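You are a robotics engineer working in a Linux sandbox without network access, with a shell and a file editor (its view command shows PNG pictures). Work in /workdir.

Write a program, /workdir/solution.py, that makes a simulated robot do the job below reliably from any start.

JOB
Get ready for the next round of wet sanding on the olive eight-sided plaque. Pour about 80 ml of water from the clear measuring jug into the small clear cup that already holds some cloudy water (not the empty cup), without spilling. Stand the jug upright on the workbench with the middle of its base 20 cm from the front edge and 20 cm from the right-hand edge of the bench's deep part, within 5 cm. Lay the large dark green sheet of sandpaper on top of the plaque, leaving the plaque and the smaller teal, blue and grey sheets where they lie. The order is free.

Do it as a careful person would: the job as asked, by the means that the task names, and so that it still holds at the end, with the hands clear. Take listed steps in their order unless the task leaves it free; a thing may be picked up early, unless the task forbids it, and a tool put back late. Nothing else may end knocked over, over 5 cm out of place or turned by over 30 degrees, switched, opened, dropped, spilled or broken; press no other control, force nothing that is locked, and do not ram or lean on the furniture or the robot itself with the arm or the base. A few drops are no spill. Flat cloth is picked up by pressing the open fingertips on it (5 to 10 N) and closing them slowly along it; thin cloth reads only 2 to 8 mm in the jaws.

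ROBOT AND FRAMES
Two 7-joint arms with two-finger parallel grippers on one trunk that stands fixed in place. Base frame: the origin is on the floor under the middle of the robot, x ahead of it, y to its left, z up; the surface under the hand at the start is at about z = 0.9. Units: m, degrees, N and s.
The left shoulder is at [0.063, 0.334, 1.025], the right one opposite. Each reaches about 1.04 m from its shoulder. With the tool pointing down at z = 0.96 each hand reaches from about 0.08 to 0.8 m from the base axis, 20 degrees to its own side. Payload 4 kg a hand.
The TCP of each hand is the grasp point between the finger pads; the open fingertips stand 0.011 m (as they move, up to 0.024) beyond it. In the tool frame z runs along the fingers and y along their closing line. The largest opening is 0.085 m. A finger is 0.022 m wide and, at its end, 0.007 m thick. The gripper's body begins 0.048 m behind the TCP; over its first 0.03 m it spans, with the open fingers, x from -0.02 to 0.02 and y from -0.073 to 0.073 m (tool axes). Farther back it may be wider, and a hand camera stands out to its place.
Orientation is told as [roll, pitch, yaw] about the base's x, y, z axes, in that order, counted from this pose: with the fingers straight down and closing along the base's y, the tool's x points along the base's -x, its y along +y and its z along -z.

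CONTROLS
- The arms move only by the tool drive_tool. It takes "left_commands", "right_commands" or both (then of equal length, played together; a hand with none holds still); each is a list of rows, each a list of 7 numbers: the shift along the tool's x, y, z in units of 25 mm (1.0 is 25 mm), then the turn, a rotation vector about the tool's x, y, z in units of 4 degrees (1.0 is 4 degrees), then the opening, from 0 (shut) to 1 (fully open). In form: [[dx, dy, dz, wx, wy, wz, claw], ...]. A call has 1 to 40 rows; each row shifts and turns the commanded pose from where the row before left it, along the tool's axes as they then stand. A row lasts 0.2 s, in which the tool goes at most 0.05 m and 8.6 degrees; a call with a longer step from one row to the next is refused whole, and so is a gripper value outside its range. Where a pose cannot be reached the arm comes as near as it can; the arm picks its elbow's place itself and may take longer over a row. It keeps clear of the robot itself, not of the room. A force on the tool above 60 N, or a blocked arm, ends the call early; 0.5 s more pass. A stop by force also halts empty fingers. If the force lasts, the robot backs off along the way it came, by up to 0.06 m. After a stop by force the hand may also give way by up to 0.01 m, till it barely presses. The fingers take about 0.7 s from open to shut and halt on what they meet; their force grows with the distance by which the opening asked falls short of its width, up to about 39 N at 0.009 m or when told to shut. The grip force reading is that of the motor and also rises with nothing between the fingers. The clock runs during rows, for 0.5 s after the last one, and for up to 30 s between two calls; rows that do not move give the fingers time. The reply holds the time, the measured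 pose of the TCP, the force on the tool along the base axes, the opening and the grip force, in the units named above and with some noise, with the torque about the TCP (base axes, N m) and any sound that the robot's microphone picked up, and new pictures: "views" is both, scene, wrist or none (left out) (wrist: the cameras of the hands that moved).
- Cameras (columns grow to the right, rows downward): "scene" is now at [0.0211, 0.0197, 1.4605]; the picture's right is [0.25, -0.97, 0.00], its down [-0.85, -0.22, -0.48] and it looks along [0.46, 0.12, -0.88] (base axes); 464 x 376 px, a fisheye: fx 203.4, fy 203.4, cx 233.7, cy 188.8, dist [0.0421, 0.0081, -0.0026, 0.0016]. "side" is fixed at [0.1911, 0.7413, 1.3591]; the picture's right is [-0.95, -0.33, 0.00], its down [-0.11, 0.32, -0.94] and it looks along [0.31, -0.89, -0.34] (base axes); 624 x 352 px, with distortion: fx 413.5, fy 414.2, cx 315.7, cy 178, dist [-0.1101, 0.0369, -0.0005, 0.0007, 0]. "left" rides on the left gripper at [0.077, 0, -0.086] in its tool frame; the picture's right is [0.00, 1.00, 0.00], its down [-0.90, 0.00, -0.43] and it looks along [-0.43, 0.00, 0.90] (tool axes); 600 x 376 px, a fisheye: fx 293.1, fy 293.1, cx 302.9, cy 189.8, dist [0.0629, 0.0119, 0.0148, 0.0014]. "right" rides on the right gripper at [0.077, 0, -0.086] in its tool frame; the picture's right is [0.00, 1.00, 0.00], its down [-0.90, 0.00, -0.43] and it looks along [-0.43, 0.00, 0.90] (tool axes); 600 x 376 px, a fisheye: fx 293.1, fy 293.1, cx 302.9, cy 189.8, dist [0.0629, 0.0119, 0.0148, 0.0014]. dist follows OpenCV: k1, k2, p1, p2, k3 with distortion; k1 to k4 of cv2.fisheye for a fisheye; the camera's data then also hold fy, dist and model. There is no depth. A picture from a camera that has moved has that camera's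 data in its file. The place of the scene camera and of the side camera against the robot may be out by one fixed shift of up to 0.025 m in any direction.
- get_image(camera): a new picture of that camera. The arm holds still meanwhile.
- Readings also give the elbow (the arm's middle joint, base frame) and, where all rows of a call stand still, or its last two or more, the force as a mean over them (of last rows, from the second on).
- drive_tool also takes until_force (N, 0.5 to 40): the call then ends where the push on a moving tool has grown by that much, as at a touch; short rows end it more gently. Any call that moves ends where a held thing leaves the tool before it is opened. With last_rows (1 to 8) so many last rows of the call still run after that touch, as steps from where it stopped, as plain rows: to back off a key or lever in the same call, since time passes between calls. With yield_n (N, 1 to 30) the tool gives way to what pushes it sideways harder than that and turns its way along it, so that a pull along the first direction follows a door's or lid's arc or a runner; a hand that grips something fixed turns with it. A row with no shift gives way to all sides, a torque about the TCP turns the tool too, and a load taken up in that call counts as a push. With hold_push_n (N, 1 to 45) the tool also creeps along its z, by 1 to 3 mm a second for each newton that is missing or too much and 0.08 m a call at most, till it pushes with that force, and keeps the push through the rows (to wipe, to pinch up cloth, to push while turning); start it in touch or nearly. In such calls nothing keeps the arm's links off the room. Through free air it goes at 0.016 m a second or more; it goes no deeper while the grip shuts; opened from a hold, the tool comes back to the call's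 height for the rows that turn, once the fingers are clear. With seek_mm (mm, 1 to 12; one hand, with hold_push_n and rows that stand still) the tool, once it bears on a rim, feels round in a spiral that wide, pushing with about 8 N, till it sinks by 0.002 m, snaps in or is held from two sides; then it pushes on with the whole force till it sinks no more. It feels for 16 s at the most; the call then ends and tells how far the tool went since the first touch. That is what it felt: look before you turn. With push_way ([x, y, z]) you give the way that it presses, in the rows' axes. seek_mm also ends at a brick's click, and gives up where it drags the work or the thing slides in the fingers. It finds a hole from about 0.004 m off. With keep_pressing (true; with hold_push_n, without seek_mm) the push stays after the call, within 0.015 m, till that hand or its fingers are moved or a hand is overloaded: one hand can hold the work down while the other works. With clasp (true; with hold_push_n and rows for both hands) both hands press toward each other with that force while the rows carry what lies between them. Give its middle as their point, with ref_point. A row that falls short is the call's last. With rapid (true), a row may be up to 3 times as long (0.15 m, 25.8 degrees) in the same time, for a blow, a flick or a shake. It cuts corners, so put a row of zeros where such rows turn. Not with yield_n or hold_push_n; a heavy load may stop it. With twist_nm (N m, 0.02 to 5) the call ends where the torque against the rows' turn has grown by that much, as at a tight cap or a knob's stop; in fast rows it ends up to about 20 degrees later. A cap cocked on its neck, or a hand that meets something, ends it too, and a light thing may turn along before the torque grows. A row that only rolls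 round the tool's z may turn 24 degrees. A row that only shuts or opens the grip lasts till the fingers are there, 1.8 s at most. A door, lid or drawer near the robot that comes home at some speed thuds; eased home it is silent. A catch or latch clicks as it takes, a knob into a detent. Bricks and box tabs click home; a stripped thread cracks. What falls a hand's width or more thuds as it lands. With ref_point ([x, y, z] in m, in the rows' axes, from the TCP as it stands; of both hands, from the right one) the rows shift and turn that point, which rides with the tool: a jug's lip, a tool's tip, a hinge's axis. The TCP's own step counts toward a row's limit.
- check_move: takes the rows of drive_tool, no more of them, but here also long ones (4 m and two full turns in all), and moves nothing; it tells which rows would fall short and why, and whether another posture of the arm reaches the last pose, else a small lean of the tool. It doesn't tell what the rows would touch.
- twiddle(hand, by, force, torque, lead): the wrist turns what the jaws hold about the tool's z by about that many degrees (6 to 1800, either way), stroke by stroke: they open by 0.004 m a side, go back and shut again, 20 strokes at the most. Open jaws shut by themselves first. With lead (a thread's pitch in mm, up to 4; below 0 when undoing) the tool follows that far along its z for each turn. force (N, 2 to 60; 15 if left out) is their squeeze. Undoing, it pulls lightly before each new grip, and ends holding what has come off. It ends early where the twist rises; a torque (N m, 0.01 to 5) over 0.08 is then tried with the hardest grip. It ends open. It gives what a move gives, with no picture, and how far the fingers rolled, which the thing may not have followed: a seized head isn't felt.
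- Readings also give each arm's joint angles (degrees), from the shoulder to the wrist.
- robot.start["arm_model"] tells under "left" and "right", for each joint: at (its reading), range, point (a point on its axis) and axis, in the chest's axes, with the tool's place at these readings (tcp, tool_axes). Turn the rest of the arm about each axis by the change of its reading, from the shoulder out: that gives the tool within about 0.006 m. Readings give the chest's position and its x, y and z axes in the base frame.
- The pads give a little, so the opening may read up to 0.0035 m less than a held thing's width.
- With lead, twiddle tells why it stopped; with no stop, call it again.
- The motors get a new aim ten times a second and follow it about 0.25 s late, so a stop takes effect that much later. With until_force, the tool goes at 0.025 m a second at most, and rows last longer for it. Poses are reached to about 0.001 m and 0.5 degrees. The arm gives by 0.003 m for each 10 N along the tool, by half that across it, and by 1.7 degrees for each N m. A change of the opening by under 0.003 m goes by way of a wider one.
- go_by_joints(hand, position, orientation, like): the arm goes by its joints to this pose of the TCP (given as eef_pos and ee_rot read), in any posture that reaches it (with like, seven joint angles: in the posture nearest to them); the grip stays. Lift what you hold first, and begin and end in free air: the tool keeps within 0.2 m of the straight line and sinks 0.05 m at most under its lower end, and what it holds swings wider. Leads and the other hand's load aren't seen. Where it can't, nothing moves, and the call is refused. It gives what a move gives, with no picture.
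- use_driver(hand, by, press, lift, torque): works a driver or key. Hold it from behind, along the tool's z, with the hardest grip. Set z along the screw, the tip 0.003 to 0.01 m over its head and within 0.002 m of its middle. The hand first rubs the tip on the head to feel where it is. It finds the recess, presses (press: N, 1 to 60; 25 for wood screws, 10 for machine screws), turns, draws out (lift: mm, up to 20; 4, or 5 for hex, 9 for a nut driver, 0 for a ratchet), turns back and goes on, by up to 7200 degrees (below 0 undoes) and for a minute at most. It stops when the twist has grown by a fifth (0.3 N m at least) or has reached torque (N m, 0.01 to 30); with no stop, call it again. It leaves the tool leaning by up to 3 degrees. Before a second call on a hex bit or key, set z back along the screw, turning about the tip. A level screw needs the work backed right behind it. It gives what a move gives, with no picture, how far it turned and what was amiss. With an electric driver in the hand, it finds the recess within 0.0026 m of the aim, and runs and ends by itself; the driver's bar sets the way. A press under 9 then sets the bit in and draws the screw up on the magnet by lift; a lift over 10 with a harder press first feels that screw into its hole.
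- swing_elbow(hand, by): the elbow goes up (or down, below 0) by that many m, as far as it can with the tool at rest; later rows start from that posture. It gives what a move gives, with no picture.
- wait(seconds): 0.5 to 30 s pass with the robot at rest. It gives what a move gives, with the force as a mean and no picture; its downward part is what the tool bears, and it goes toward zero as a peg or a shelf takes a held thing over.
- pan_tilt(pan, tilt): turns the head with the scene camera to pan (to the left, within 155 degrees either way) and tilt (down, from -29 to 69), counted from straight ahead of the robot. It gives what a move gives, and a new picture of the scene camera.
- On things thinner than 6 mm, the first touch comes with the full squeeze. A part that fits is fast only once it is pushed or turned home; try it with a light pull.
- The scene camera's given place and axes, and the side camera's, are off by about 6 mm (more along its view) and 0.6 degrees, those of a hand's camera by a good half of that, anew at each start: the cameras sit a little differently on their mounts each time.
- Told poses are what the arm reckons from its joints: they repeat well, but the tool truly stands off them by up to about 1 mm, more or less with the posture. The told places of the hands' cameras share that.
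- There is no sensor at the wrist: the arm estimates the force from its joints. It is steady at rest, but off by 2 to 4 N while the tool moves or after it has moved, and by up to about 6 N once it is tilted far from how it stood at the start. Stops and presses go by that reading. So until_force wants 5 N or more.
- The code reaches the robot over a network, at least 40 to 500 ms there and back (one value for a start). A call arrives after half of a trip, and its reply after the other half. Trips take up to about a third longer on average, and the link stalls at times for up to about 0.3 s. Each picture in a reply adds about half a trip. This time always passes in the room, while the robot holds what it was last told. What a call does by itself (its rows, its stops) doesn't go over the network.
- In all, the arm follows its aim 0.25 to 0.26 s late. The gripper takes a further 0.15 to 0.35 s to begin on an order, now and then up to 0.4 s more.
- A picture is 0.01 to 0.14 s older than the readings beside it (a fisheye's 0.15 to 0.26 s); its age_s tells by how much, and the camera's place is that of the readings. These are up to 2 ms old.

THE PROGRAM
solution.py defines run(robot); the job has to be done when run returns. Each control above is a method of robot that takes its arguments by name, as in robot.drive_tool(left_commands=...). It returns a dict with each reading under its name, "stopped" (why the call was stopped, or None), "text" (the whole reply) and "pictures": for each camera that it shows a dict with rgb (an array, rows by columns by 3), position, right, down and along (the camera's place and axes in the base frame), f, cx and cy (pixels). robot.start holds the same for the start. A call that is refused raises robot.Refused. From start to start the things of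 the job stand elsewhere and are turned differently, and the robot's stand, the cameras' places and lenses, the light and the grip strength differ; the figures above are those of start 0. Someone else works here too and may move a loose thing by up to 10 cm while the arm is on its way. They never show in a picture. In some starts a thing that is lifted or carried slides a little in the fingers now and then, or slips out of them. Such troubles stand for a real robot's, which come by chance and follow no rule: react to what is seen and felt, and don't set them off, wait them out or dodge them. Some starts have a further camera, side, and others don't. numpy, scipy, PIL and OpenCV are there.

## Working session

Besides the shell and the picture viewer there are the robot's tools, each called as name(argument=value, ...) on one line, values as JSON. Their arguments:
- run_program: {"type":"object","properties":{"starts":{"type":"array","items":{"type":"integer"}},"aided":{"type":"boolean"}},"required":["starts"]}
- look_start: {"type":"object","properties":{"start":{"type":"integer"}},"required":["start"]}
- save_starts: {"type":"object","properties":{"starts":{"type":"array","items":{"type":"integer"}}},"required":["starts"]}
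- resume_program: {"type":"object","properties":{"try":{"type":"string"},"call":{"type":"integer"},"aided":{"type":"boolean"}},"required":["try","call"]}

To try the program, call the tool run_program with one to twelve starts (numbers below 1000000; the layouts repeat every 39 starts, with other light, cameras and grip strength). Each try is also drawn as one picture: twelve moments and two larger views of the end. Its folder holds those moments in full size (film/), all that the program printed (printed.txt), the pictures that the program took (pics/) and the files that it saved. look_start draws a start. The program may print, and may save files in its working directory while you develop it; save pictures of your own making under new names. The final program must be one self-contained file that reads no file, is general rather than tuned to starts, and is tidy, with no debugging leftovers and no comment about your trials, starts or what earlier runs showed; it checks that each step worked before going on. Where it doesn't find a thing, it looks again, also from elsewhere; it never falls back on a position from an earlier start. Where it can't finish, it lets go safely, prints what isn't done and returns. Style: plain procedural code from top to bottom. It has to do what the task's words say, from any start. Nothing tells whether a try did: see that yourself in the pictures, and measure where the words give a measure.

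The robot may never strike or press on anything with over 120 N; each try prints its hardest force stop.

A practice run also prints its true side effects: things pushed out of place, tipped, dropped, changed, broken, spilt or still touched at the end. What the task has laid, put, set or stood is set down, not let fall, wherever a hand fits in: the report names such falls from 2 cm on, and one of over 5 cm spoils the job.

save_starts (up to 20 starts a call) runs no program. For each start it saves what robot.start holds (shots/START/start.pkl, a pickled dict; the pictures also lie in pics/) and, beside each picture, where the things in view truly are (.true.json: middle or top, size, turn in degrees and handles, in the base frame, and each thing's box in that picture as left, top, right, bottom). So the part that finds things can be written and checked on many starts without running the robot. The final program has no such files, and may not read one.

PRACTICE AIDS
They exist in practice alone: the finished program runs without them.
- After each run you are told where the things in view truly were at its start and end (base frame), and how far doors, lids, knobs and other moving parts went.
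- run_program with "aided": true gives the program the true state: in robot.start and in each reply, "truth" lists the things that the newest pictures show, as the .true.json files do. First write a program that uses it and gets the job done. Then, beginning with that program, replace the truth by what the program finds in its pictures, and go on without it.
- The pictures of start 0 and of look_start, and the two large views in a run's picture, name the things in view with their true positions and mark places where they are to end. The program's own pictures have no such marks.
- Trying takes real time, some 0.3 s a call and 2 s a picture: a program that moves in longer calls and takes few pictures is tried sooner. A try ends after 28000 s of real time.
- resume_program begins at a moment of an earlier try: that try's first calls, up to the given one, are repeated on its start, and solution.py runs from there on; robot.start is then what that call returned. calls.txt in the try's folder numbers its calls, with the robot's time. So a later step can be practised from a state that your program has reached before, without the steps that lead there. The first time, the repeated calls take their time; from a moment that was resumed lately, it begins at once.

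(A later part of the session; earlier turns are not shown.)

run_program(starts=[10015,20039,30063,40088,50113,61234,72345,83456,94567,105678,216789,327890], aided=false)

```text
start 10015: the program ran to its end; ended at 343 s after 145 calls; force stops 0; side effects: none; picture: runs/025_start10015/film.png
truly, at the start (base frame, m): measuring jug middle [0.498, 0.121, 0.962], turned -154.0 degrees; clear plastic water cup middle [0.764, -0.18, 0.936], turned 91.0 degrees; workbench top [0.64, 0.412, 0.9], turned -90.0 degrees; dark green eight-hundred-grit sandpaper middle [0.769, -0.397, 0.902], its own corners [[0.753, -0.314, 0.905], [0.691, -0.425, 0.904], [0.785, -0.474, 0.9], [0.851, -0.363, 0.9]], 100% lying open; green resin and wood plaque middle [0.712, -0.017, 0.907], turned -102.0 degrees
truly, at the end (base frame, m): measuring jug middle [0.488, -0.035, 0.962], turned -15.0 degrees; clear plastic water cup middle [0.764, -0.18, 0.936], turned 91.0 degrees; workbench top [0.64, 0.412, 0.9], turned -90.0 degrees; dark green eight-hundred-grit sandpaper middle [0.711, -0.015, 0.918], its own corners [[0.771, 0.043, 0.918], [0.645, 0.031, 0.923], [0.654, -0.067, 0.917], [0.782, -0.066, 0.917]], 100% lying open; green resin and wood plaque middle [0.712, -0.017, 0.907], turned -102.0 degrees; dark slate three-twenty-grit sandpaper middle [0.734, -0.301, 0.901], its own corners [[0.688, -0.268, 0.902], [0.709, -0.353, 0.901], [0.782, -0.33, 0.901], [0.757, -0.253, 0.902]], 100% lying open; blue six-sided coaster middle [0.615, 0.78, 0.905], turned -75.0 degrees; worn teal two-forty-grit sandpaper middle [0.761, -0.298, 0.9], its own corners [[0.707, -0.267, 0.9], [0.742, -0.352, 0.9], [0.809, -0.33, 0.9], [0.778, -0.246, 0.9]], 100%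 lying open; olive sandpaper scrap middle [0.765, -0.283, 0.901], its own corners [[0.754, -0.257, 0.902], [0.772, -0.313, 0.901], [0.784, -0.298, 0.901], [0.784, -0.298, 0.901]], 100% lying open; lid middle [0.777, -0.661, 1.048], turned 98.0 degrees; lid middle [0.83, -0.586, 1.048], turned 98.0 degrees; tub of white pearl powder middle [0.777, -0.661, 1.035], turned 98.0 degrees; tub of cream glow powder middle [0.83, -0.586, 1.035], turned 98.0 degrees; lid middle [0.773, -0.66, 1.018], turned 51.0 degrees; lid middle [0.832, -0.585, 1.018], turned 51.0 degrees; empty clear tub middle [0.773, -0.66, 1.005], turned 51.0 degrees
truly, parts that move: blue scale tare button slides from 0 (shut) to 2 (open) mm: -0 at the start, -0 to -0 on the way, -0 at the end; pink scale power button slides from 0 (shut) to 2 (open) mm: -0 at the start, -0 to -0 on the way, -0 at the end

start 20039: the program ran to its end; ended at 423 s after 176 calls; force stops 0; side effects: none; picture: runs/025_start20039/film.png
truly, at the start (base frame, m): measuring jug middle [0.63, -0.125, 0.962], turned -34.0 degrees; clear plastic water cup middle [0.906, -0.183, 0.936], turned 179.0 degrees; workbench top [0.64, 0.412, 0.9], turned -90.0 degrees; dark green eight-hundred-grit sandpaper middle [0.769, -0.397, 0.902], its own corners [[0.753, -0.314, 0.905], [0.691, -0.425, 0.904], [0.785, -0.474, 0.9], [0.851, -0.363, 0.9]], 100% lying open; green resin and wood plaque middle [0.927, 0.228, 0.907], turned 14.0 degrees
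truly, at the end (base frame, m): measuring jug middle [0.494, -0.046, 0.962], turned -20.0 degrees; clear plastic water cup middle [0.906, -0.183, 0.936], turned 179.0 degrees; workbench top [0.64, 0.412, 0.9], turned -90.0 degrees; dark green eight-hundred-grit sandpaper middle [0.913, 0.236, 0.919], its own corners [[0.925, 0.318, 0.922], [0.836, 0.23, 0.924], [0.897, 0.163, 0.921], [1.0, 0.238, 0.919]], 98% lying open; green resin and wood plaque middle [0.927, 0.227, 0.907], turned 14.0 degrees; dark slate three-twenty-grit sandpaper middle [0.734, -0.301, 0.901], its own corners [[0.688, -0.267, 0.902], [0.709, -0.353, 0.901], [0.781, -0.33, 0.901], [0.758, -0.253, 0.902]], 100% lying open; blue six-sided coaster middle [0.615, 0.78, 0.905], turned -75.0 degrees; worn teal two-forty-grit sandpaper middle [0.761, -0.299, 0.9], its own corners [[0.708, -0.267, 0.9], [0.742, -0.353, 0.9], [0.809, -0.331, 0.9], [0.779, -0.247, 0.9]], 100% lying open; olive sandpaper scrap middle [0.765, -0.283, 0.901], its own corners [[0.754, -0.257, 0.902], [0.772, -0.312, 0.901], [0.784, -0.297, 0.901], [0.784, -0.297, 0.901]], 100% lying open; lid middle [0.777, -0.661, 1.048], turned 98.0 degrees; lid middle [0.83, -0.586, 1.048], turned 98.0 degrees; tub of white pearl powder middle [0.777, -0.661, 1.035], turned 98.0 degrees; tub of cream glow powder middle [0.83, -0.586, 1.035], turned 98.0 degrees; lid middle [0.773, -0.66, 1.018], turned 51.0 degrees; lid middle [0.832, -0.585, 1.018], turned 51.0 degrees; pink scale power button middle [0.76, 0.564, 0.929], slid to -0.0 (shut 0.0, open 0.002)
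truly, parts that move: blue scale tare button slides from 0 (shut) to 2 (open) mm: -0 at the start, -0 to -0 on the way, -0 at the end; pink scale power button slides from 0 (shut) to 2 (open) mm: -0 at the start, -0 to -0 on the way, -0 at the end

start 30063: the program ran to its end; ended at 339 s after 153 calls; force stops 0; side effects: none; picture: runs/025_start30063/film.png
truly, at the start (base frame, m): measuring jug middle [0.637, -0.031, 0.962], turned -93.0 degrees; clear plastic water cup middle [0.675, -0.167, 0.936], turned -8.0 degrees; workbench top [0.64, 0.413, 0.9], turned -90.0 degrees; dark green eight-hundred-grit sandpaper middle [0.77, -0.396, 0.902], its own corners [[0.753, -0.314, 0.905], [0.691, -0.424, 0.904], [0.785, -0.474, 0.9], [0.851, -0.363, 0.9]], 100% lying open; green resin and wood plaque middle [0.809, 0.126, 0.907], turned -96.0 degrees
truly, at the end (base frame, m): measuring jug middle [0.49, -0.044, 0.962], turned -23.0 degrees; clear plastic water cup middle [0.675, -0.167, 0.936], turned -8.0 degrees; workbench top [0.64, 0.413, 0.9], turned -90.0 degrees; dark green eight-hundred-grit sandpaper middle [0.808, 0.127, 0.918], its own corners [[0.865, 0.189, 0.918], [0.74, 0.169, 0.924], [0.754, 0.071, 0.918], [0.882, 0.08, 0.918]], 100% lying open; green resin and wood plaque middle [0.809, 0.126, 0.907], turned -96.0 degrees; dark slate three-twenty-grit sandpaper middle [0.735, -0.301, 0.901], its own corners [[0.689, -0.268, 0.902], [0.709, -0.353, 0.901], [0.782, -0.33, 0.901], [0.758, -0.254, 0.902]], 100% lying open; blue six-sided coaster middle [0.615, 0.78, 0.905], turned -75.0 degrees; worn teal two-forty-grit sandpaper middle [0.761, -0.299, 0.9], its own corners [[0.708, -0.267, 0.9], [0.742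, -0.353, 0.9], [0.809, -0.331, 0.9], [0.779, -0.247, 0.9]], 100% lying open; olive sandpaper scrap middle [0.766, -0.283, 0.901], its own corners [[0.755, -0.257, 0.902], [0.773, -0.313, 0.901], [0.784, -0.298, 0.901], [0.784, -0.298, 0.901]], 100% lying open; lid middle [0.777, -0.661, 1.048], turned 98.0 degrees; lid middle [0.83, -0.585, 1.048], turned 98.0 degrees; tub of white pearl powder middle [0.777, -0.661, 1.035], turned 98.0 degrees; tub of cream glow powder middle [0.83, -0.585, 1.035], turned 98.0 degrees; blue scale tare button middle [0.751, 0.538, 0.929], slid to -0.0 (shut 0.0, open 0.002); lid middle [0.773, -0.659, 1.018], turned 51.0 degrees; lid middle [0.832, -0.585, 1.018], turned 51.0 degrees
truly, parts that move: blue scale tare button slides from 0 (shut) to 2 (open) mm: -0 at the start, -0 to -0 on the way, -0 at the end; pink scale power button slides from 0 (shut) to 2 (open) mm: -0 at the start, -0 to -0 on the way, -0 at the end

start 40088: the program ran to its end; ended at 404 s after 174 calls; force stops 0; side effects: none; picture: runs/025_start40088/film.png
truly, at the start (base frame, m): measuring jug middle [0.681, 0.247, 0.962], turned 58.0 degrees; clear plastic water cup middle [0.663, 0.0, 0.936], turned -63.0 degrees; workbench top [0.64, 0.512, 0.9], turned -90.0 degrees; dark green eight-hundred-grit sandpaper middle [0.769, -0.297, 0.902], its own corners [[0.753, -0.214, 0.905], [0.691, -0.325, 0.904], [0.785, -0.374, 0.9], [0.851, -0.263, 0.9]], 100% lying open; green resin and wood plaque middle [0.908, 0.282, 0.907], turned 13.0 degrees
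truly, at the end (base frame, m): measuring jug middle [0.494, 0.058, 0.962], turned -21.0 degrees; clear plastic water cup middle [0.663, 0.0, 0.936], turned -63.0 degrees; workbench top [0.64, 0.512, 0.9], turned -90.0 degrees; dark green eight-hundred-grit sandpaper middle [0.902, 0.284, 0.918], its own corners [[0.928, 0.362, 0.921], [0.824, 0.293, 0.924], [0.872, 0.214, 0.92], [0.987, 0.269, 0.918]], 99% lying open; green resin and wood plaque middle [0.908, 0.282, 0.907], turned 13.0 degrees; lid middle [0.777, -0.561, 1.048], turned 98.0 degrees; tub of white pearl powder middle [0.777, -0.561, 1.035], turned 98.0 degrees; lid middle [0.773, -0.56, 1.018], turned 51.0 degrees; empty clear tub middle [0.773, -0.56, 1.005], turned 51.0 degrees; lid middle [0.83, -0.486, 1.048], turned 98.0 degrees; lid middle [0.775, -0.559, 0.988], turned 4.0 degrees; tub of cream glow powder middle [0.83, -0.486, 1.035], turned 98.0 degrees; lid middle [0.832, -0.485, 1.018], turned 51.0 degrees; empty clear tub middle [0.775, -0.559, 0.974], turned 4.0 degrees; lid middle [0.775, -0.56, 0.957], turned -43.0 degrees; empty clear tub middle [0.832, -0.485, 1.005], turned 51.0 degrees
truly, parts that move: blue scale tare button slides from 0 (shut) to 2 (open) mm: -0 at the start, -0 to -0 on the way, -0 at the end; pink scale power button slides from 0 (shut) to 2 (open) mm: -0 at the start, -0 to -0 on the way, -0 at the end

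start 50113: the program ran to its end; ended at 453 s after 194 calls; force stops 0; side effects: none; picture: runs/025_start50113/film.png
truly, at the start (base frame, m): measuring jug middle [0.744, 0.059, 0.962], turned -116.0 degrees; clear plastic water cup middle [0.902, -0.081, 0.936], turned -49.0 degrees; workbench top [0.64, 0.512, 0.9], turned -90.0 degrees; dark green eight-hundred-grit sandpaper middle [0.769, -0.297, 0.902], its own corners [[0.753, -0.214, 0.905], [0.691, -0.325, 0.904], [0.785, -0.374, 0.9], [0.851, -0.263, 0.9]], 100% lying open; green resin and wood plaque middle [0.801, 0.363, 0.907], turned -64.0 degrees
truly, at the end (base frame, m): measuring jug middle [0.492, 0.055, 0.962], turned -21.0 degrees; clear plastic water cup middle [0.902, -0.081, 0.936], turned -49.0 degrees; workbench top [0.64, 0.512, 0.9], turned -90.0 degrees; dark green eight-hundred-grit sandpaper middle [0.793, 0.362, 0.918], its own corners [[0.795, 0.445, 0.922], [0.717, 0.347, 0.922], [0.784, 0.287, 0.921], [0.878, 0.373, 0.919]], 97% lying open; green resin and wood plaque middle [0.801, 0.363, 0.907], turned -64.0 degrees; lid middle [0.777, -0.561, 1.048], turned 98.0 degrees; tub of white pearl powder middle [0.777, -0.561, 1.035], turned 98.0 degrees; lid middle [0.773, -0.56, 1.018], turned 51.0 degrees; empty clear tub middle [0.773, -0.56, 1.005], turned 51.0 degrees; lid middle [0.83, -0.486, 1.048], turned 98.0 degrees; lid middle [0.775, -0.559, 0.988], turned 4.0 degrees; tub of cream glow powder middle [0.83, -0.486, 1.035], turned 98.0 degrees; lid middle [0.832, -0.485, 1.018], turned 51.0 degrees; empty clear tub middle [0.775, -0.559, 0.974], turned 4.0 degrees; lid middle [0.775, -0.56, 0.957], turned -43.0 degrees; empty clear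 tub middle [0.832, -0.485, 1.005], turned 51.0 degrees
truly, parts that move: blue scale tare button slides from 0 (shut) to 2 (open) mm: -0 at the start, -0 to -0 on the way, -0 at the end; pink scale power button slides from 0 (shut) to 2 (open) mm: -0 at the start, -0 to -0 on the way, -0 at the end

start 61234: the program ran to its end; ended at 441 s after 178 calls; force stops 0; side effects: none; picture: runs/025_start61234/film.png
truly, at the start (base frame, m): measuring jug middle [0.343, 0.098, 0.962], turned 161.0 degrees; clear plastic water cup middle [0.671, -0.016, 0.936], turned -33.0 degrees; workbench top [0.64, 0.513, 0.9], turned -90.0 degrees; dark green eight-hundred-grit sandpaper middle [0.77, -0.296, 0.902], its own corners [[0.753, -0.214, 0.905], [0.691, -0.324, 0.904], [0.785, -0.374, 0.9], [0.851, -0.263, 0.9]], 100% lying open; green resin and wood plaque middle [0.895, 0.359, 0.907], turned -1.0 degrees
truly, at the end (base frame, m): measuring jug middle [0.488, 0.055, 0.962], turned -18.0 degrees; clear plastic water cup middle [0.671, -0.016, 0.936], turned -33.0 degrees; workbench top [0.64, 0.513, 0.9], turned -90.0 degrees; dark green eight-hundred-grit sandpaper middle [0.896, 0.356, 0.917], its own corners [[0.949, 0.421, 0.917], [0.825, 0.395, 0.922], [0.844, 0.299, 0.913], [0.971, 0.314, 0.912]], 100% lying open; green resin and wood plaque middle [0.896, 0.359, 0.907], turned -1.0 degrees; lid middle [0.777, -0.561, 1.048], turned 98.0 degrees; tub of white pearl powder middle [0.777, -0.561, 1.035], turned 98.0 degrees; lid middle [0.773, -0.559, 1.018], turned 51.0 degrees; empty clear tub middle [0.773, -0.559, 1.005], turned 51.0 degrees; lid middle [0.83, -0.485, 1.048], turned 98.0 degrees; lid middle [0.775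, -0.559, 0.988], turned 4.0 degrees; tub of cream glow powder middle [0.83, -0.485, 1.035], turned 98.0 degrees; lid middle [0.832, -0.485, 1.018], turned 51.0 degrees; empty clear tub middle [0.775, -0.559, 0.974], turned 4.0 degrees; lid middle [0.775, -0.56, 0.957], turned -43.0 degrees; empty clear tub middle [0.832, -0.485, 1.005], turned 51.0 degrees
truly, parts that move: blue scale tare button slides from 0 (shut) to 2 (open) mm: -0 at the start, -0 to -0 on the way, -0 at the end; pink scale power button slides from 0 (shut) to 2 (open) mm: -0 at the start, -0 to -0 on the way, -0 at the end

start 72345: the program ran to its end; ended at 325 s after 150 calls; force stops 0; side effects: none; picture: runs/025_start72345/film.png
truly, at the start (base frame, m): measuring jug middle [0.357, -0.041, 0.962], turned -82.0 degrees; clear plastic water cup middle [0.754, -0.068, 0.936], turned -131.0 degrees; workbench top [0.59, 0.463, 0.9], turned -90.0 degrees; dark green eight-hundred-grit sandpaper middle [0.72, -0.346, 0.902], its own corners [[0.703, -0.264, 0.905], [0.641, -0.374, 0.904], [0.735, -0.424, 0.9], [0.801, -0.313, 0.9]], 100% lying open; green resin and wood plaque middle [0.665, 0.14, 0.907], turned 35.0 degrees
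truly, at the end (base frame, m): measuring jug middle [0.436, 0.008, 0.962], turned -23.0 degrees; clear plastic water cup middle [0.754, -0.068, 0.936], turned -131.0 degrees; workbench top [0.59, 0.463, 0.9], turned -90.0 degrees; dark green eight-hundred-grit sandpaper middle [0.668, 0.142, 0.917], its own corners [[0.671, 0.226, 0.917], [0.588, 0.13, 0.918], [0.662, 0.065, 0.914], [0.754, 0.154, 0.911]], 100% lying open; green resin and wood plaque middle [0.665, 0.14, 0.907], turned 35.0 degrees; lid middle [0.727, -0.611, 1.048], turned 98.0 degrees; lid middle [0.78, -0.535, 1.048], turned 98.0 degrees; tub of white pearl powder middle [0.727, -0.611, 1.035], turned 98.0 degrees; lid middle [0.723, -0.609, 1.018], turned 51.0 degrees; tub of cream glow powder middle [0.78, -0.535, 1.035], turned 98.0 degrees; lid middle [0.782, -0.535, 1.018], turned 51.0 degrees; empty clear tub middle [0.723, -0.609, 1.005], turned 51.0 degrees; dark slate three-twenty-grit sandpaper middle [0.691, -0.254, 0.901], its own corners [[0.64, -0.228, 0.902], [0.675, -0.31, 0.901], [0.743, -0.274, 0.901], [0.706, -0.203, 0.902]], 100% lying open; lid middle [0.725, -0.609, 0.988], turned 4.0 degrees; empty clear tub middle [0.782, -0.535, 1.005], turned 51.0 degrees; lid middle [0.782, -0.536, 0.988], turned 4.0 degrees
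truly, parts that move: blue scale tare button slides from 0 (shut) to 2 (open) mm: -0 at the start, -0 to -0 on the way, -0 at the end; pink scale power button slides from 0 (shut) to 2 (open) mm: -0 at the start, -0 to -0 on the way, -0 at the end

start 83456: the program ran to its end; ended at 406 s after 193 calls; force stops 0; side effects: none; picture: runs/025_start83456/film.png
truly, at the start (base frame, m): measuring jug middle [0.681, 0.247, 0.962], turned 58.0 degrees; clear plastic water cup middle [0.663, 0.0, 0.936], turned -63.0 degrees; workbench top [0.64, 0.512, 0.9], turned -90.0 degrees; dark green eight-hundred-grit sandpaper middle [0.769, -0.297, 0.902], its own corners [[0.753, -0.214, 0.905], [0.691, -0.325, 0.904], [0.785, -0.374, 0.9], [0.851, -0.263, 0.9]], 100% lying open; green resin and wood plaque middle [0.908, 0.282, 0.907], turned 13.0 degrees
truly, at the end (base frame, m): measuring jug middle [0.487, 0.056, 0.962], turned -16.0 degrees; clear plastic water cup middle [0.663, 0.0, 0.936], turned -63.0 degrees; workbench top [0.64, 0.512, 0.9], turned -90.0 degrees; dark green eight-hundred-grit sandpaper middle [0.899, 0.281, 0.92], its own corners [[0.932, 0.357, 0.919], [0.827, 0.293, 0.939], [0.865, 0.222, 0.94], [0.982, 0.26, 0.92]], 94% lying open; green resin and wood plaque middle [0.908, 0.282, 0.907], turned 13.0 degrees; lid middle [0.777, -0.561, 1.048], turned 98.0 degrees; tub of white pearl powder middle [0.777, -0.561, 1.035], turned 98.0 degrees; lid middle [0.773, -0.56, 1.018], turned 51.0 degrees; empty clear tub middle [0.773, -0.56, 1.005], turned 51.0 degrees; lid middle [0.83, -0.486, 1.048], turned 98.0 degrees; lid middle [0.775, -0.559, 0.988], turned 4.0 degrees; tub of cream glow powder middle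 [0.83, -0.486, 1.035], turned 98.0 degrees; lid middle [0.832, -0.485, 1.018], turned 51.0 degrees; empty clear tub middle [0.775, -0.559, 0.974], turned 4.0 degrees; lid middle [0.775, -0.56, 0.957], turned -43.0 degrees; empty clear tub middle [0.832, -0.485, 1.005], turned 51.0 degrees
truly, parts that move: blue scale tare button slides from 0 (shut) to 2 (open) mm: -0 at the start, -0 to -0 on the way, -0 at the end; pink scale power button slides from 0 (shut) to 2 (open) mm: -0 at the start, -0 to -0 on the way, -0 at the end

start 94567: the program ran to its end; ended at 373 s after 147 calls; force stops 0; side effects: none; picture: runs/025_start94567/film.png
truly, at the start (base frame, m): measuring jug middle [0.498, 0.121, 0.962], turned -154.0 degrees; clear plastic water cup middle [0.764, -0.18, 0.936], turned 91.0 degrees; workbench top [0.64, 0.412, 0.9], turned -90.0 degrees; dark green eight-hundred-grit sandpaper middle [0.769, -0.397, 0.902], its own corners [[0.753, -0.314, 0.905], [0.691, -0.425, 0.904], [0.785, -0.474, 0.9], [0.851, -0.363, 0.9]], 100% lying open; green resin and wood plaque middle [0.712, -0.017, 0.907], turned -102.0 degrees
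truly, at the end (base frame, m): measuring jug middle [0.495, -0.041, 0.962], turned -18.0 degrees; clear plastic water cup middle [0.764, -0.18, 0.936], turned 91.0 degrees; workbench top [0.64, 0.412, 0.9], turned -90.0 degrees; dark green eight-hundred-grit sandpaper middle [0.701, -0.002, 0.92], its own corners [[0.733, 0.075, 0.926], [0.626, 0.008, 0.926], [0.666, -0.069, 0.916], [0.785, -0.021, 0.918]], 97% lying open; green resin and wood plaque middle [0.708, -0.016, 0.907], turned -102.0 degrees; dark slate three-twenty-grit sandpaper middle [0.734, -0.301, 0.901], its own corners [[0.688, -0.267, 0.902], [0.709, -0.353, 0.901], [0.781, -0.33, 0.901], [0.758, -0.253, 0.902]], 100% lying open; blue six-sided coaster middle [0.615, 0.78, 0.905], turned -75.0 degrees; worn teal two-forty-grit sandpaper middle [0.761, -0.299, 0.9], its own corners [[0.708, -0.267, 0.9], [0.741, -0.353, 0.9], [0.809, -0.331, 0.9], [0.779, -0.247, 0.9]], 100% lying open; olive sandpaper scrap middle [0.765, -0.283, 0.901], its own corners [[0.754, -0.256, 0.902], [0.772, -0.312, 0.901], [0.783, -0.298, 0.901], [0.783, -0.298, 0.901]], 100% lying open; lid middle [0.83, -0.586, 1.048], turned 98.0 degrees; lid middle [0.777, -0.661, 1.048], turned 98.0 degrees; tub of cream glow powder middle [0.83, -0.586, 1.035], turned 98.0 degrees; tub of white pearl powder middle [0.777, -0.661, 1.035], turned 98.0 degrees; lid middle [0.773, -0.66, 1.018], turned 51.0 degrees; lid middle [0.832, -0.585, 1.018], turned 51.0 degrees; empty clear tub middle [0.773, -0.66, 1.005], turned 51.0 degrees
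truly, parts that move: blue scale tare button slides from 0 (shut) to 2 (open) mm: -0 at the start, -0 to -0 on the way, -0 at the end; pink scale power button slides from 0 (shut) to 2 (open) mm: -0 at the start, -0 to -0 on the way, -0 at the end

start 105678: the program ran to its end; ended at 411 s after 174 calls; force stops 0; side effects: none; picture: runs/025_start105678/film.png
truly, at the start (base frame, m): measuring jug middle [0.422, -0.097, 0.962], turned 93.0 degrees; clear plastic water cup middle [0.652, -0.042, 0.936], turned 149.0 degrees; workbench top [0.59, 0.463, 0.9], turned -90.0 degrees; dark green eight-hundred-grit sandpaper middle [0.72, -0.346, 0.902], its own corners [[0.703, -0.264, 0.905], [0.641, -0.374, 0.904], [0.735, -0.424, 0.9], [0.801, -0.313, 0.9]], 100% lying open; green resin and wood plaque middle [0.847, 0.272, 0.907], turned 82.0 degrees
truly, at the end (base frame, m): measuring jug middle [0.441, 0.007, 0.962], turned -19.0 degrees; clear plastic water cup middle [0.652, -0.042, 0.936], turned 149.0 degrees; workbench top [0.59, 0.463, 0.9], turned -90.0 degrees; dark green eight-hundred-grit sandpaper middle [0.848, 0.274, 0.918], its own corners [[0.905, 0.335, 0.919], [0.78, 0.317, 0.922], [0.793, 0.221, 0.925], [0.921, 0.227, 0.914]], 100% lying open; green resin and wood plaque middle [0.845, 0.271, 0.907], turned 82.0 degrees; lid middle [0.727, -0.611, 1.048], turned 98.0 degrees; lid middle [0.78, -0.535, 1.048], turned 98.0 degrees; tub of white pearl powder middle [0.727, -0.611, 1.035], turned 98.0 degrees; lid middle [0.723, -0.609, 1.018], turned 51.0 degrees; tub of cream glow powder middle [0.78, -0.535, 1.035], turned 98.0 degrees; lid middle [0.782, -0.535, 1.018], turned 51.0 degrees; empty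 clear tub middle [0.723, -0.609, 1.005], turned 51.0 degrees; dark slate three-twenty-grit sandpaper middle [0.684, -0.251, 0.901], its own corners [[0.638, -0.218, 0.902], [0.659, -0.303, 0.901], [0.732, -0.279, 0.901], [0.707, -0.203, 0.902]], 100% lying open; lid middle [0.725, -0.609, 0.988], turned 4.0 degrees; empty clear tub middle [0.782, -0.535, 1.005], turned 51.0 degrees; lid middle [0.782, -0.536, 0.988], turned 4.0 degrees
truly, parts that move: blue scale tare button slides from 0 (shut) to 2 (open) mm: -0 at the start, -0 to -0 on the way, -0 at the end; pink scale power button slides from 0 (shut) to 2 (open) mm: -0 at the start, -0 to -0 on the way, -0 at the end

start 216789: the program ran to its end; ended at 455 s after 175 calls; force stops 0; side effects: none; picture: runs/025_start216789/film.png
truly, at the start (base frame, m): measuring jug middle [0.422, -0.097, 0.962], turned 93.0 degrees; clear plastic water cup middle [0.652, -0.042, 0.936], turned 149.0 degrees; workbench top [0.59, 0.462, 0.9], turned -90.0 degrees; dark green eight-hundred-grit sandpaper middle [0.719, -0.347, 0.902], its own corners [[0.703, -0.264, 0.905], [0.641, -0.375, 0.904], [0.735, -0.424, 0.9], [0.801, -0.313, 0.9]], 100% lying open; green resin and wood plaque middle [0.847, 0.272, 0.907], turned 82.0 degrees
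truly, at the end (base frame, m): measuring jug middle [0.445, 0.011, 0.962], turned -19.0 degrees; clear plastic water cup middle [0.652, -0.042, 0.936], turned 149.0 degrees; workbench top [0.59, 0.462, 0.9], turned -90.0 degrees; dark green eight-hundred-grit sandpaper middle [0.839, 0.275, 0.919], its own corners [[0.892, 0.338, 0.923], [0.77, 0.309, 0.925], [0.787, 0.222, 0.924], [0.913, 0.23, 0.918]], 97% lying open; green resin and wood plaque middle [0.844, 0.271, 0.907], turned 82.0 degrees; lid middle [0.727, -0.611, 1.048], turned 98.0 degrees; lid middle [0.78, -0.536, 1.048], turned 98.0 degrees; tub of white pearl powder middle [0.727, -0.611, 1.035], turned 98.0 degrees; lid middle [0.723, -0.61, 1.018], turned 51.0 degrees; tub of cream glow powder middle [0.78, -0.536, 1.035], turned 98.0 degrees; lid middle [0.782, -0.535, 1.018], turned 51.0 degrees; empty clear tub middle [0.723, -0.61, 1.005], turned 51.0 degrees; dark slate three-twenty-grit sandpaper middle [0.684, -0.251, 0.901], its own corners [[0.639, -0.217, 0.902], [0.658, -0.303, 0.901], [0.731, -0.281, 0.901], [0.708, -0.204, 0.902]], 100% lying open; lid middle [0.725, -0.609, 0.988], turned 4.0 degrees; empty clear tub middle [0.782, -0.535, 1.005], turned 51.0 degrees; lid middle [0.781, -0.536, 0.988], turned 4.0 degrees
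truly, parts that move: blue scale tare button slides from 0 (shut) to 2 (open) mm: -0 at the start, -0 to -0 on the way, -0 at the end; pink scale power button slides from 0 (shut) to 2 (open) mm: -0 at the start, -0 to -0 on the way, -0 at the end

start 327890: the program ran to its end; ended at 331 s after 152 calls; force stops 0; side effects: none; picture: runs/025_start327890/film.png
truly, at the start (base frame, m): measuring jug middle [0.557, 0.135, 0.962], turned 76.0 degrees; clear plastic water cup middle [0.784, -0.022, 0.936], turned -40.0 degrees; workbench top [0.64, 0.462, 0.9], turned -90.0 degrees; dark green eight-hundred-grit sandpaper middle [0.769, -0.347, 0.902], its own corners [[0.753, -0.264, 0.905], [0.691, -0.375, 0.904], [0.785, -0.424, 0.9], [0.851, -0.313, 0.9]], 100% lying open; green resin and wood plaque middle [0.852, 0.214, 0.907], turned -82.0 degrees
truly, at the end (base frame, m): measuring jug middle [0.494, 0.011, 0.962], turned -14.0 degrees; clear plastic water cup middle [0.784, -0.022, 0.936], turned -40.0 degrees; workbench top [0.64, 0.462, 0.9], turned -90.0 degrees; dark green eight-hundred-grit sandpaper middle [0.852, 0.214, 0.92], its own corners [[0.894, 0.286, 0.918], [0.776, 0.24, 0.928], [0.811, 0.157, 0.938], [0.933, 0.184, 0.92]], 99% lying open; green resin and wood plaque middle [0.851, 0.213, 0.907], turned -82.0 degrees; lid middle [0.777, -0.611, 1.048], turned 98.0 degrees; tub of white pearl powder middle [0.777, -0.611, 1.035], turned 98.0 degrees; lid middle [0.773, -0.61, 1.018], turned 51.0 degrees; lid middle [0.83, -0.536, 1.048], turned 98.0 degrees; dark slate three-twenty-grit sandpaper middle [0.736, -0.251, 0.901], its own corners [[0.687, -0.223, 0.902], [0.717, -0.306, 0.901], [0.787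, -0.274, 0.901], [0.754, -0.201, 0.901]], 100% lying open; tub of cream glow powder middle [0.83, -0.536, 1.035], turned 98.0 degrees; empty clear tub middle [0.773, -0.61, 1.005], turned 51.0 degrees; lid middle [0.832, -0.535, 1.018], turned 51.0 degrees; lid middle [0.775, -0.609, 0.988], turned 4.0 degrees; empty clear tub middle [0.832, -0.535, 1.005], turned 51.0 degrees; empty clear tub middle [0.775, -0.609, 0.974], turned 4.0 degrees
truly, parts that move: blue scale tare button slides from 0 (shut) to 2 (open) mm: -0 at the start, -0 to -0 on the way, -0 at the end; pink scale power button slides from 0 (shut) to 2 (open) mm: -0 at the start, -0 to -0 on the way, -0 at the end
```

```bash
cd /workdir; md5sum solution.py dev/final_v1.py; for d in runs/025*; do echo "$d: $(wc -c < $d/printed.txt) $(ls $d/pics | wc -l)"; done; cat runs/025*/printed.txt; cat dev/off.py; ls dev
```

```text
6ad704e2868f6140ee0590ba71fc92c0  solution.py
6ad704e2868f6140ee0590ba71fc92c0  dev/final_v1.py
runs/025_start10015: 0 72
runs/025_start105678: 0 76
runs/025_start20039: 0 78
runs/025_start216789: 0 78
runs/025_start30063: 0 74
runs/025_start327890: 0 74
runs/025_start40088: 0 76
runs/025_start50113: 0 84
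runs/025_start61234: 0 80
runs/025_start72345: 0 72
runs/025_start83456: 0 84
runs/025_start94567: 0 72
import sys,os,time; sys.path.insert(0,'/workdir/dev')
from common import log,tr,mont,truth
for f in ('p0_head','p1_motion','p2_camera','p3_find','p4_job'):
    if os.path.exists(f'/workdir/dev/{f}.py'): exec(compile(open(f'/workdir/dev/{f}.py').read(),f,'exec'))
np.set_printoptions(precision=4,suppress=True,linewidth=170)
import pickle
def pics(run,learn=('survey','top','s1','s2','sheet','plaque','stood','laid'),verbose=False):
    """list of (index, tag, hand, picture, truth-so-far, record), with the final mount"""
    L=log(run); cache=f'/tmp/mount_{run}.pkl'
    for h in HANDS: mounts[h]=np.zeros(6); grain_seen.clear(); wood_tones.clear(); grain_pairs.clear()
    have=os.path.exists(cache) and not verbose
    if have: mounts.update(pickle.load(open(cache,'rb')))
    out=[]; T={}
    for i,(t,r) in enumerate(L):
        for x in r.get('truth',[]):
            n=x['name']; T['jug' if 'jug' in n else 'cup' if 'water cup' in n else 'bench' if 'workbench'==n else 'sheet' if 'dark green' in n else 'plaque' if 'plaque' in n else n]=x
        for h in HANDS:
            if i and h in r['pictures']:
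                readings.update(r); p=developed(r['pictures'][h],h); tag=t.split(':')[-1]
                if not have and (tag in learn or r.get('learn')):
                    t0=time.time(); match_grain(p); refine_mounts()
                    if verbose: print(run,i,tag,h,sum(len(x[1]) for x in grain_pairs),(mounts[h][:3]*1000).round(1),np.degrees(mounts[h][3:]).round(2),round(time.time()-t0,1))
                out.append([i,tag,h,p,dict(T),r])
    pickle.dump(dict(mounts),open(cache,'wb'))
    for o in out: o[3]=remounted(o[3],mounts)
    return out
def tjug(T): t=T['jug']; p=np.array(t['centre'])-0.014*level(t['yaw']); p[2]=0.9; return p,t['yaw']
def txy(T,k): p=np.array(T[k]['centre']); p[2]=0.9; return p
def show(t,w=None):
    w=np.median(t,axis=(0,1)) if w is None else w
    return np.uint8(np.clip(128+(t-w)*[100,500,400],0,255))
def save(im): cv2.imwrite('/tmp/a.png',im[...,::-1] if im.ndim==3 else im)
def tplace(T,k):
    if k=='jug': return tjug(T)
    if k=='corner': b=T['bench']['top']; return np.array([b[0]-0.36,b[1]-0.6475,0.9]),0
    if k=='sheet': c=np.array(T[k]['own_corners']); return txy(T,k),azimuth_of(c[0]-c[1]+c[3]-c[2])
    return txy(T,k),(T[k]['yaw']+90 if k=='plaque' else 0)
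def check(ps,k,T,near=None,reach=0.15):
    c,y=tplace(T,k); t0=time.time(); x,a,s=FINDERS[k](ps,c if near is None else near,reach); m=2 if k in('sheet','plaque') else 1
    return f'{k} {(x-c)[0]*1000:.0f},{(x-c)[1]*1000:.0f} {wrap(m*(a-y))/m:.0f}d s{s:.2f}'
a0.py
a1.py
a2.py
a3.py
a_rim.py
a_sheet.py
build.sh
common.py
e1.py
e2.py
final_v1.py
inject.py
inject2.py
kin.py
lib0.py
mot.py
n.sh
off.py
p0_head.py
p1_motion.py
p2_camera.py
p3_find.py
p4_job.py
refused.py
shim.py
simpour.py
small.py
vm.py
vol.py
x0.py
x1.py
x2.py
x3.py
```

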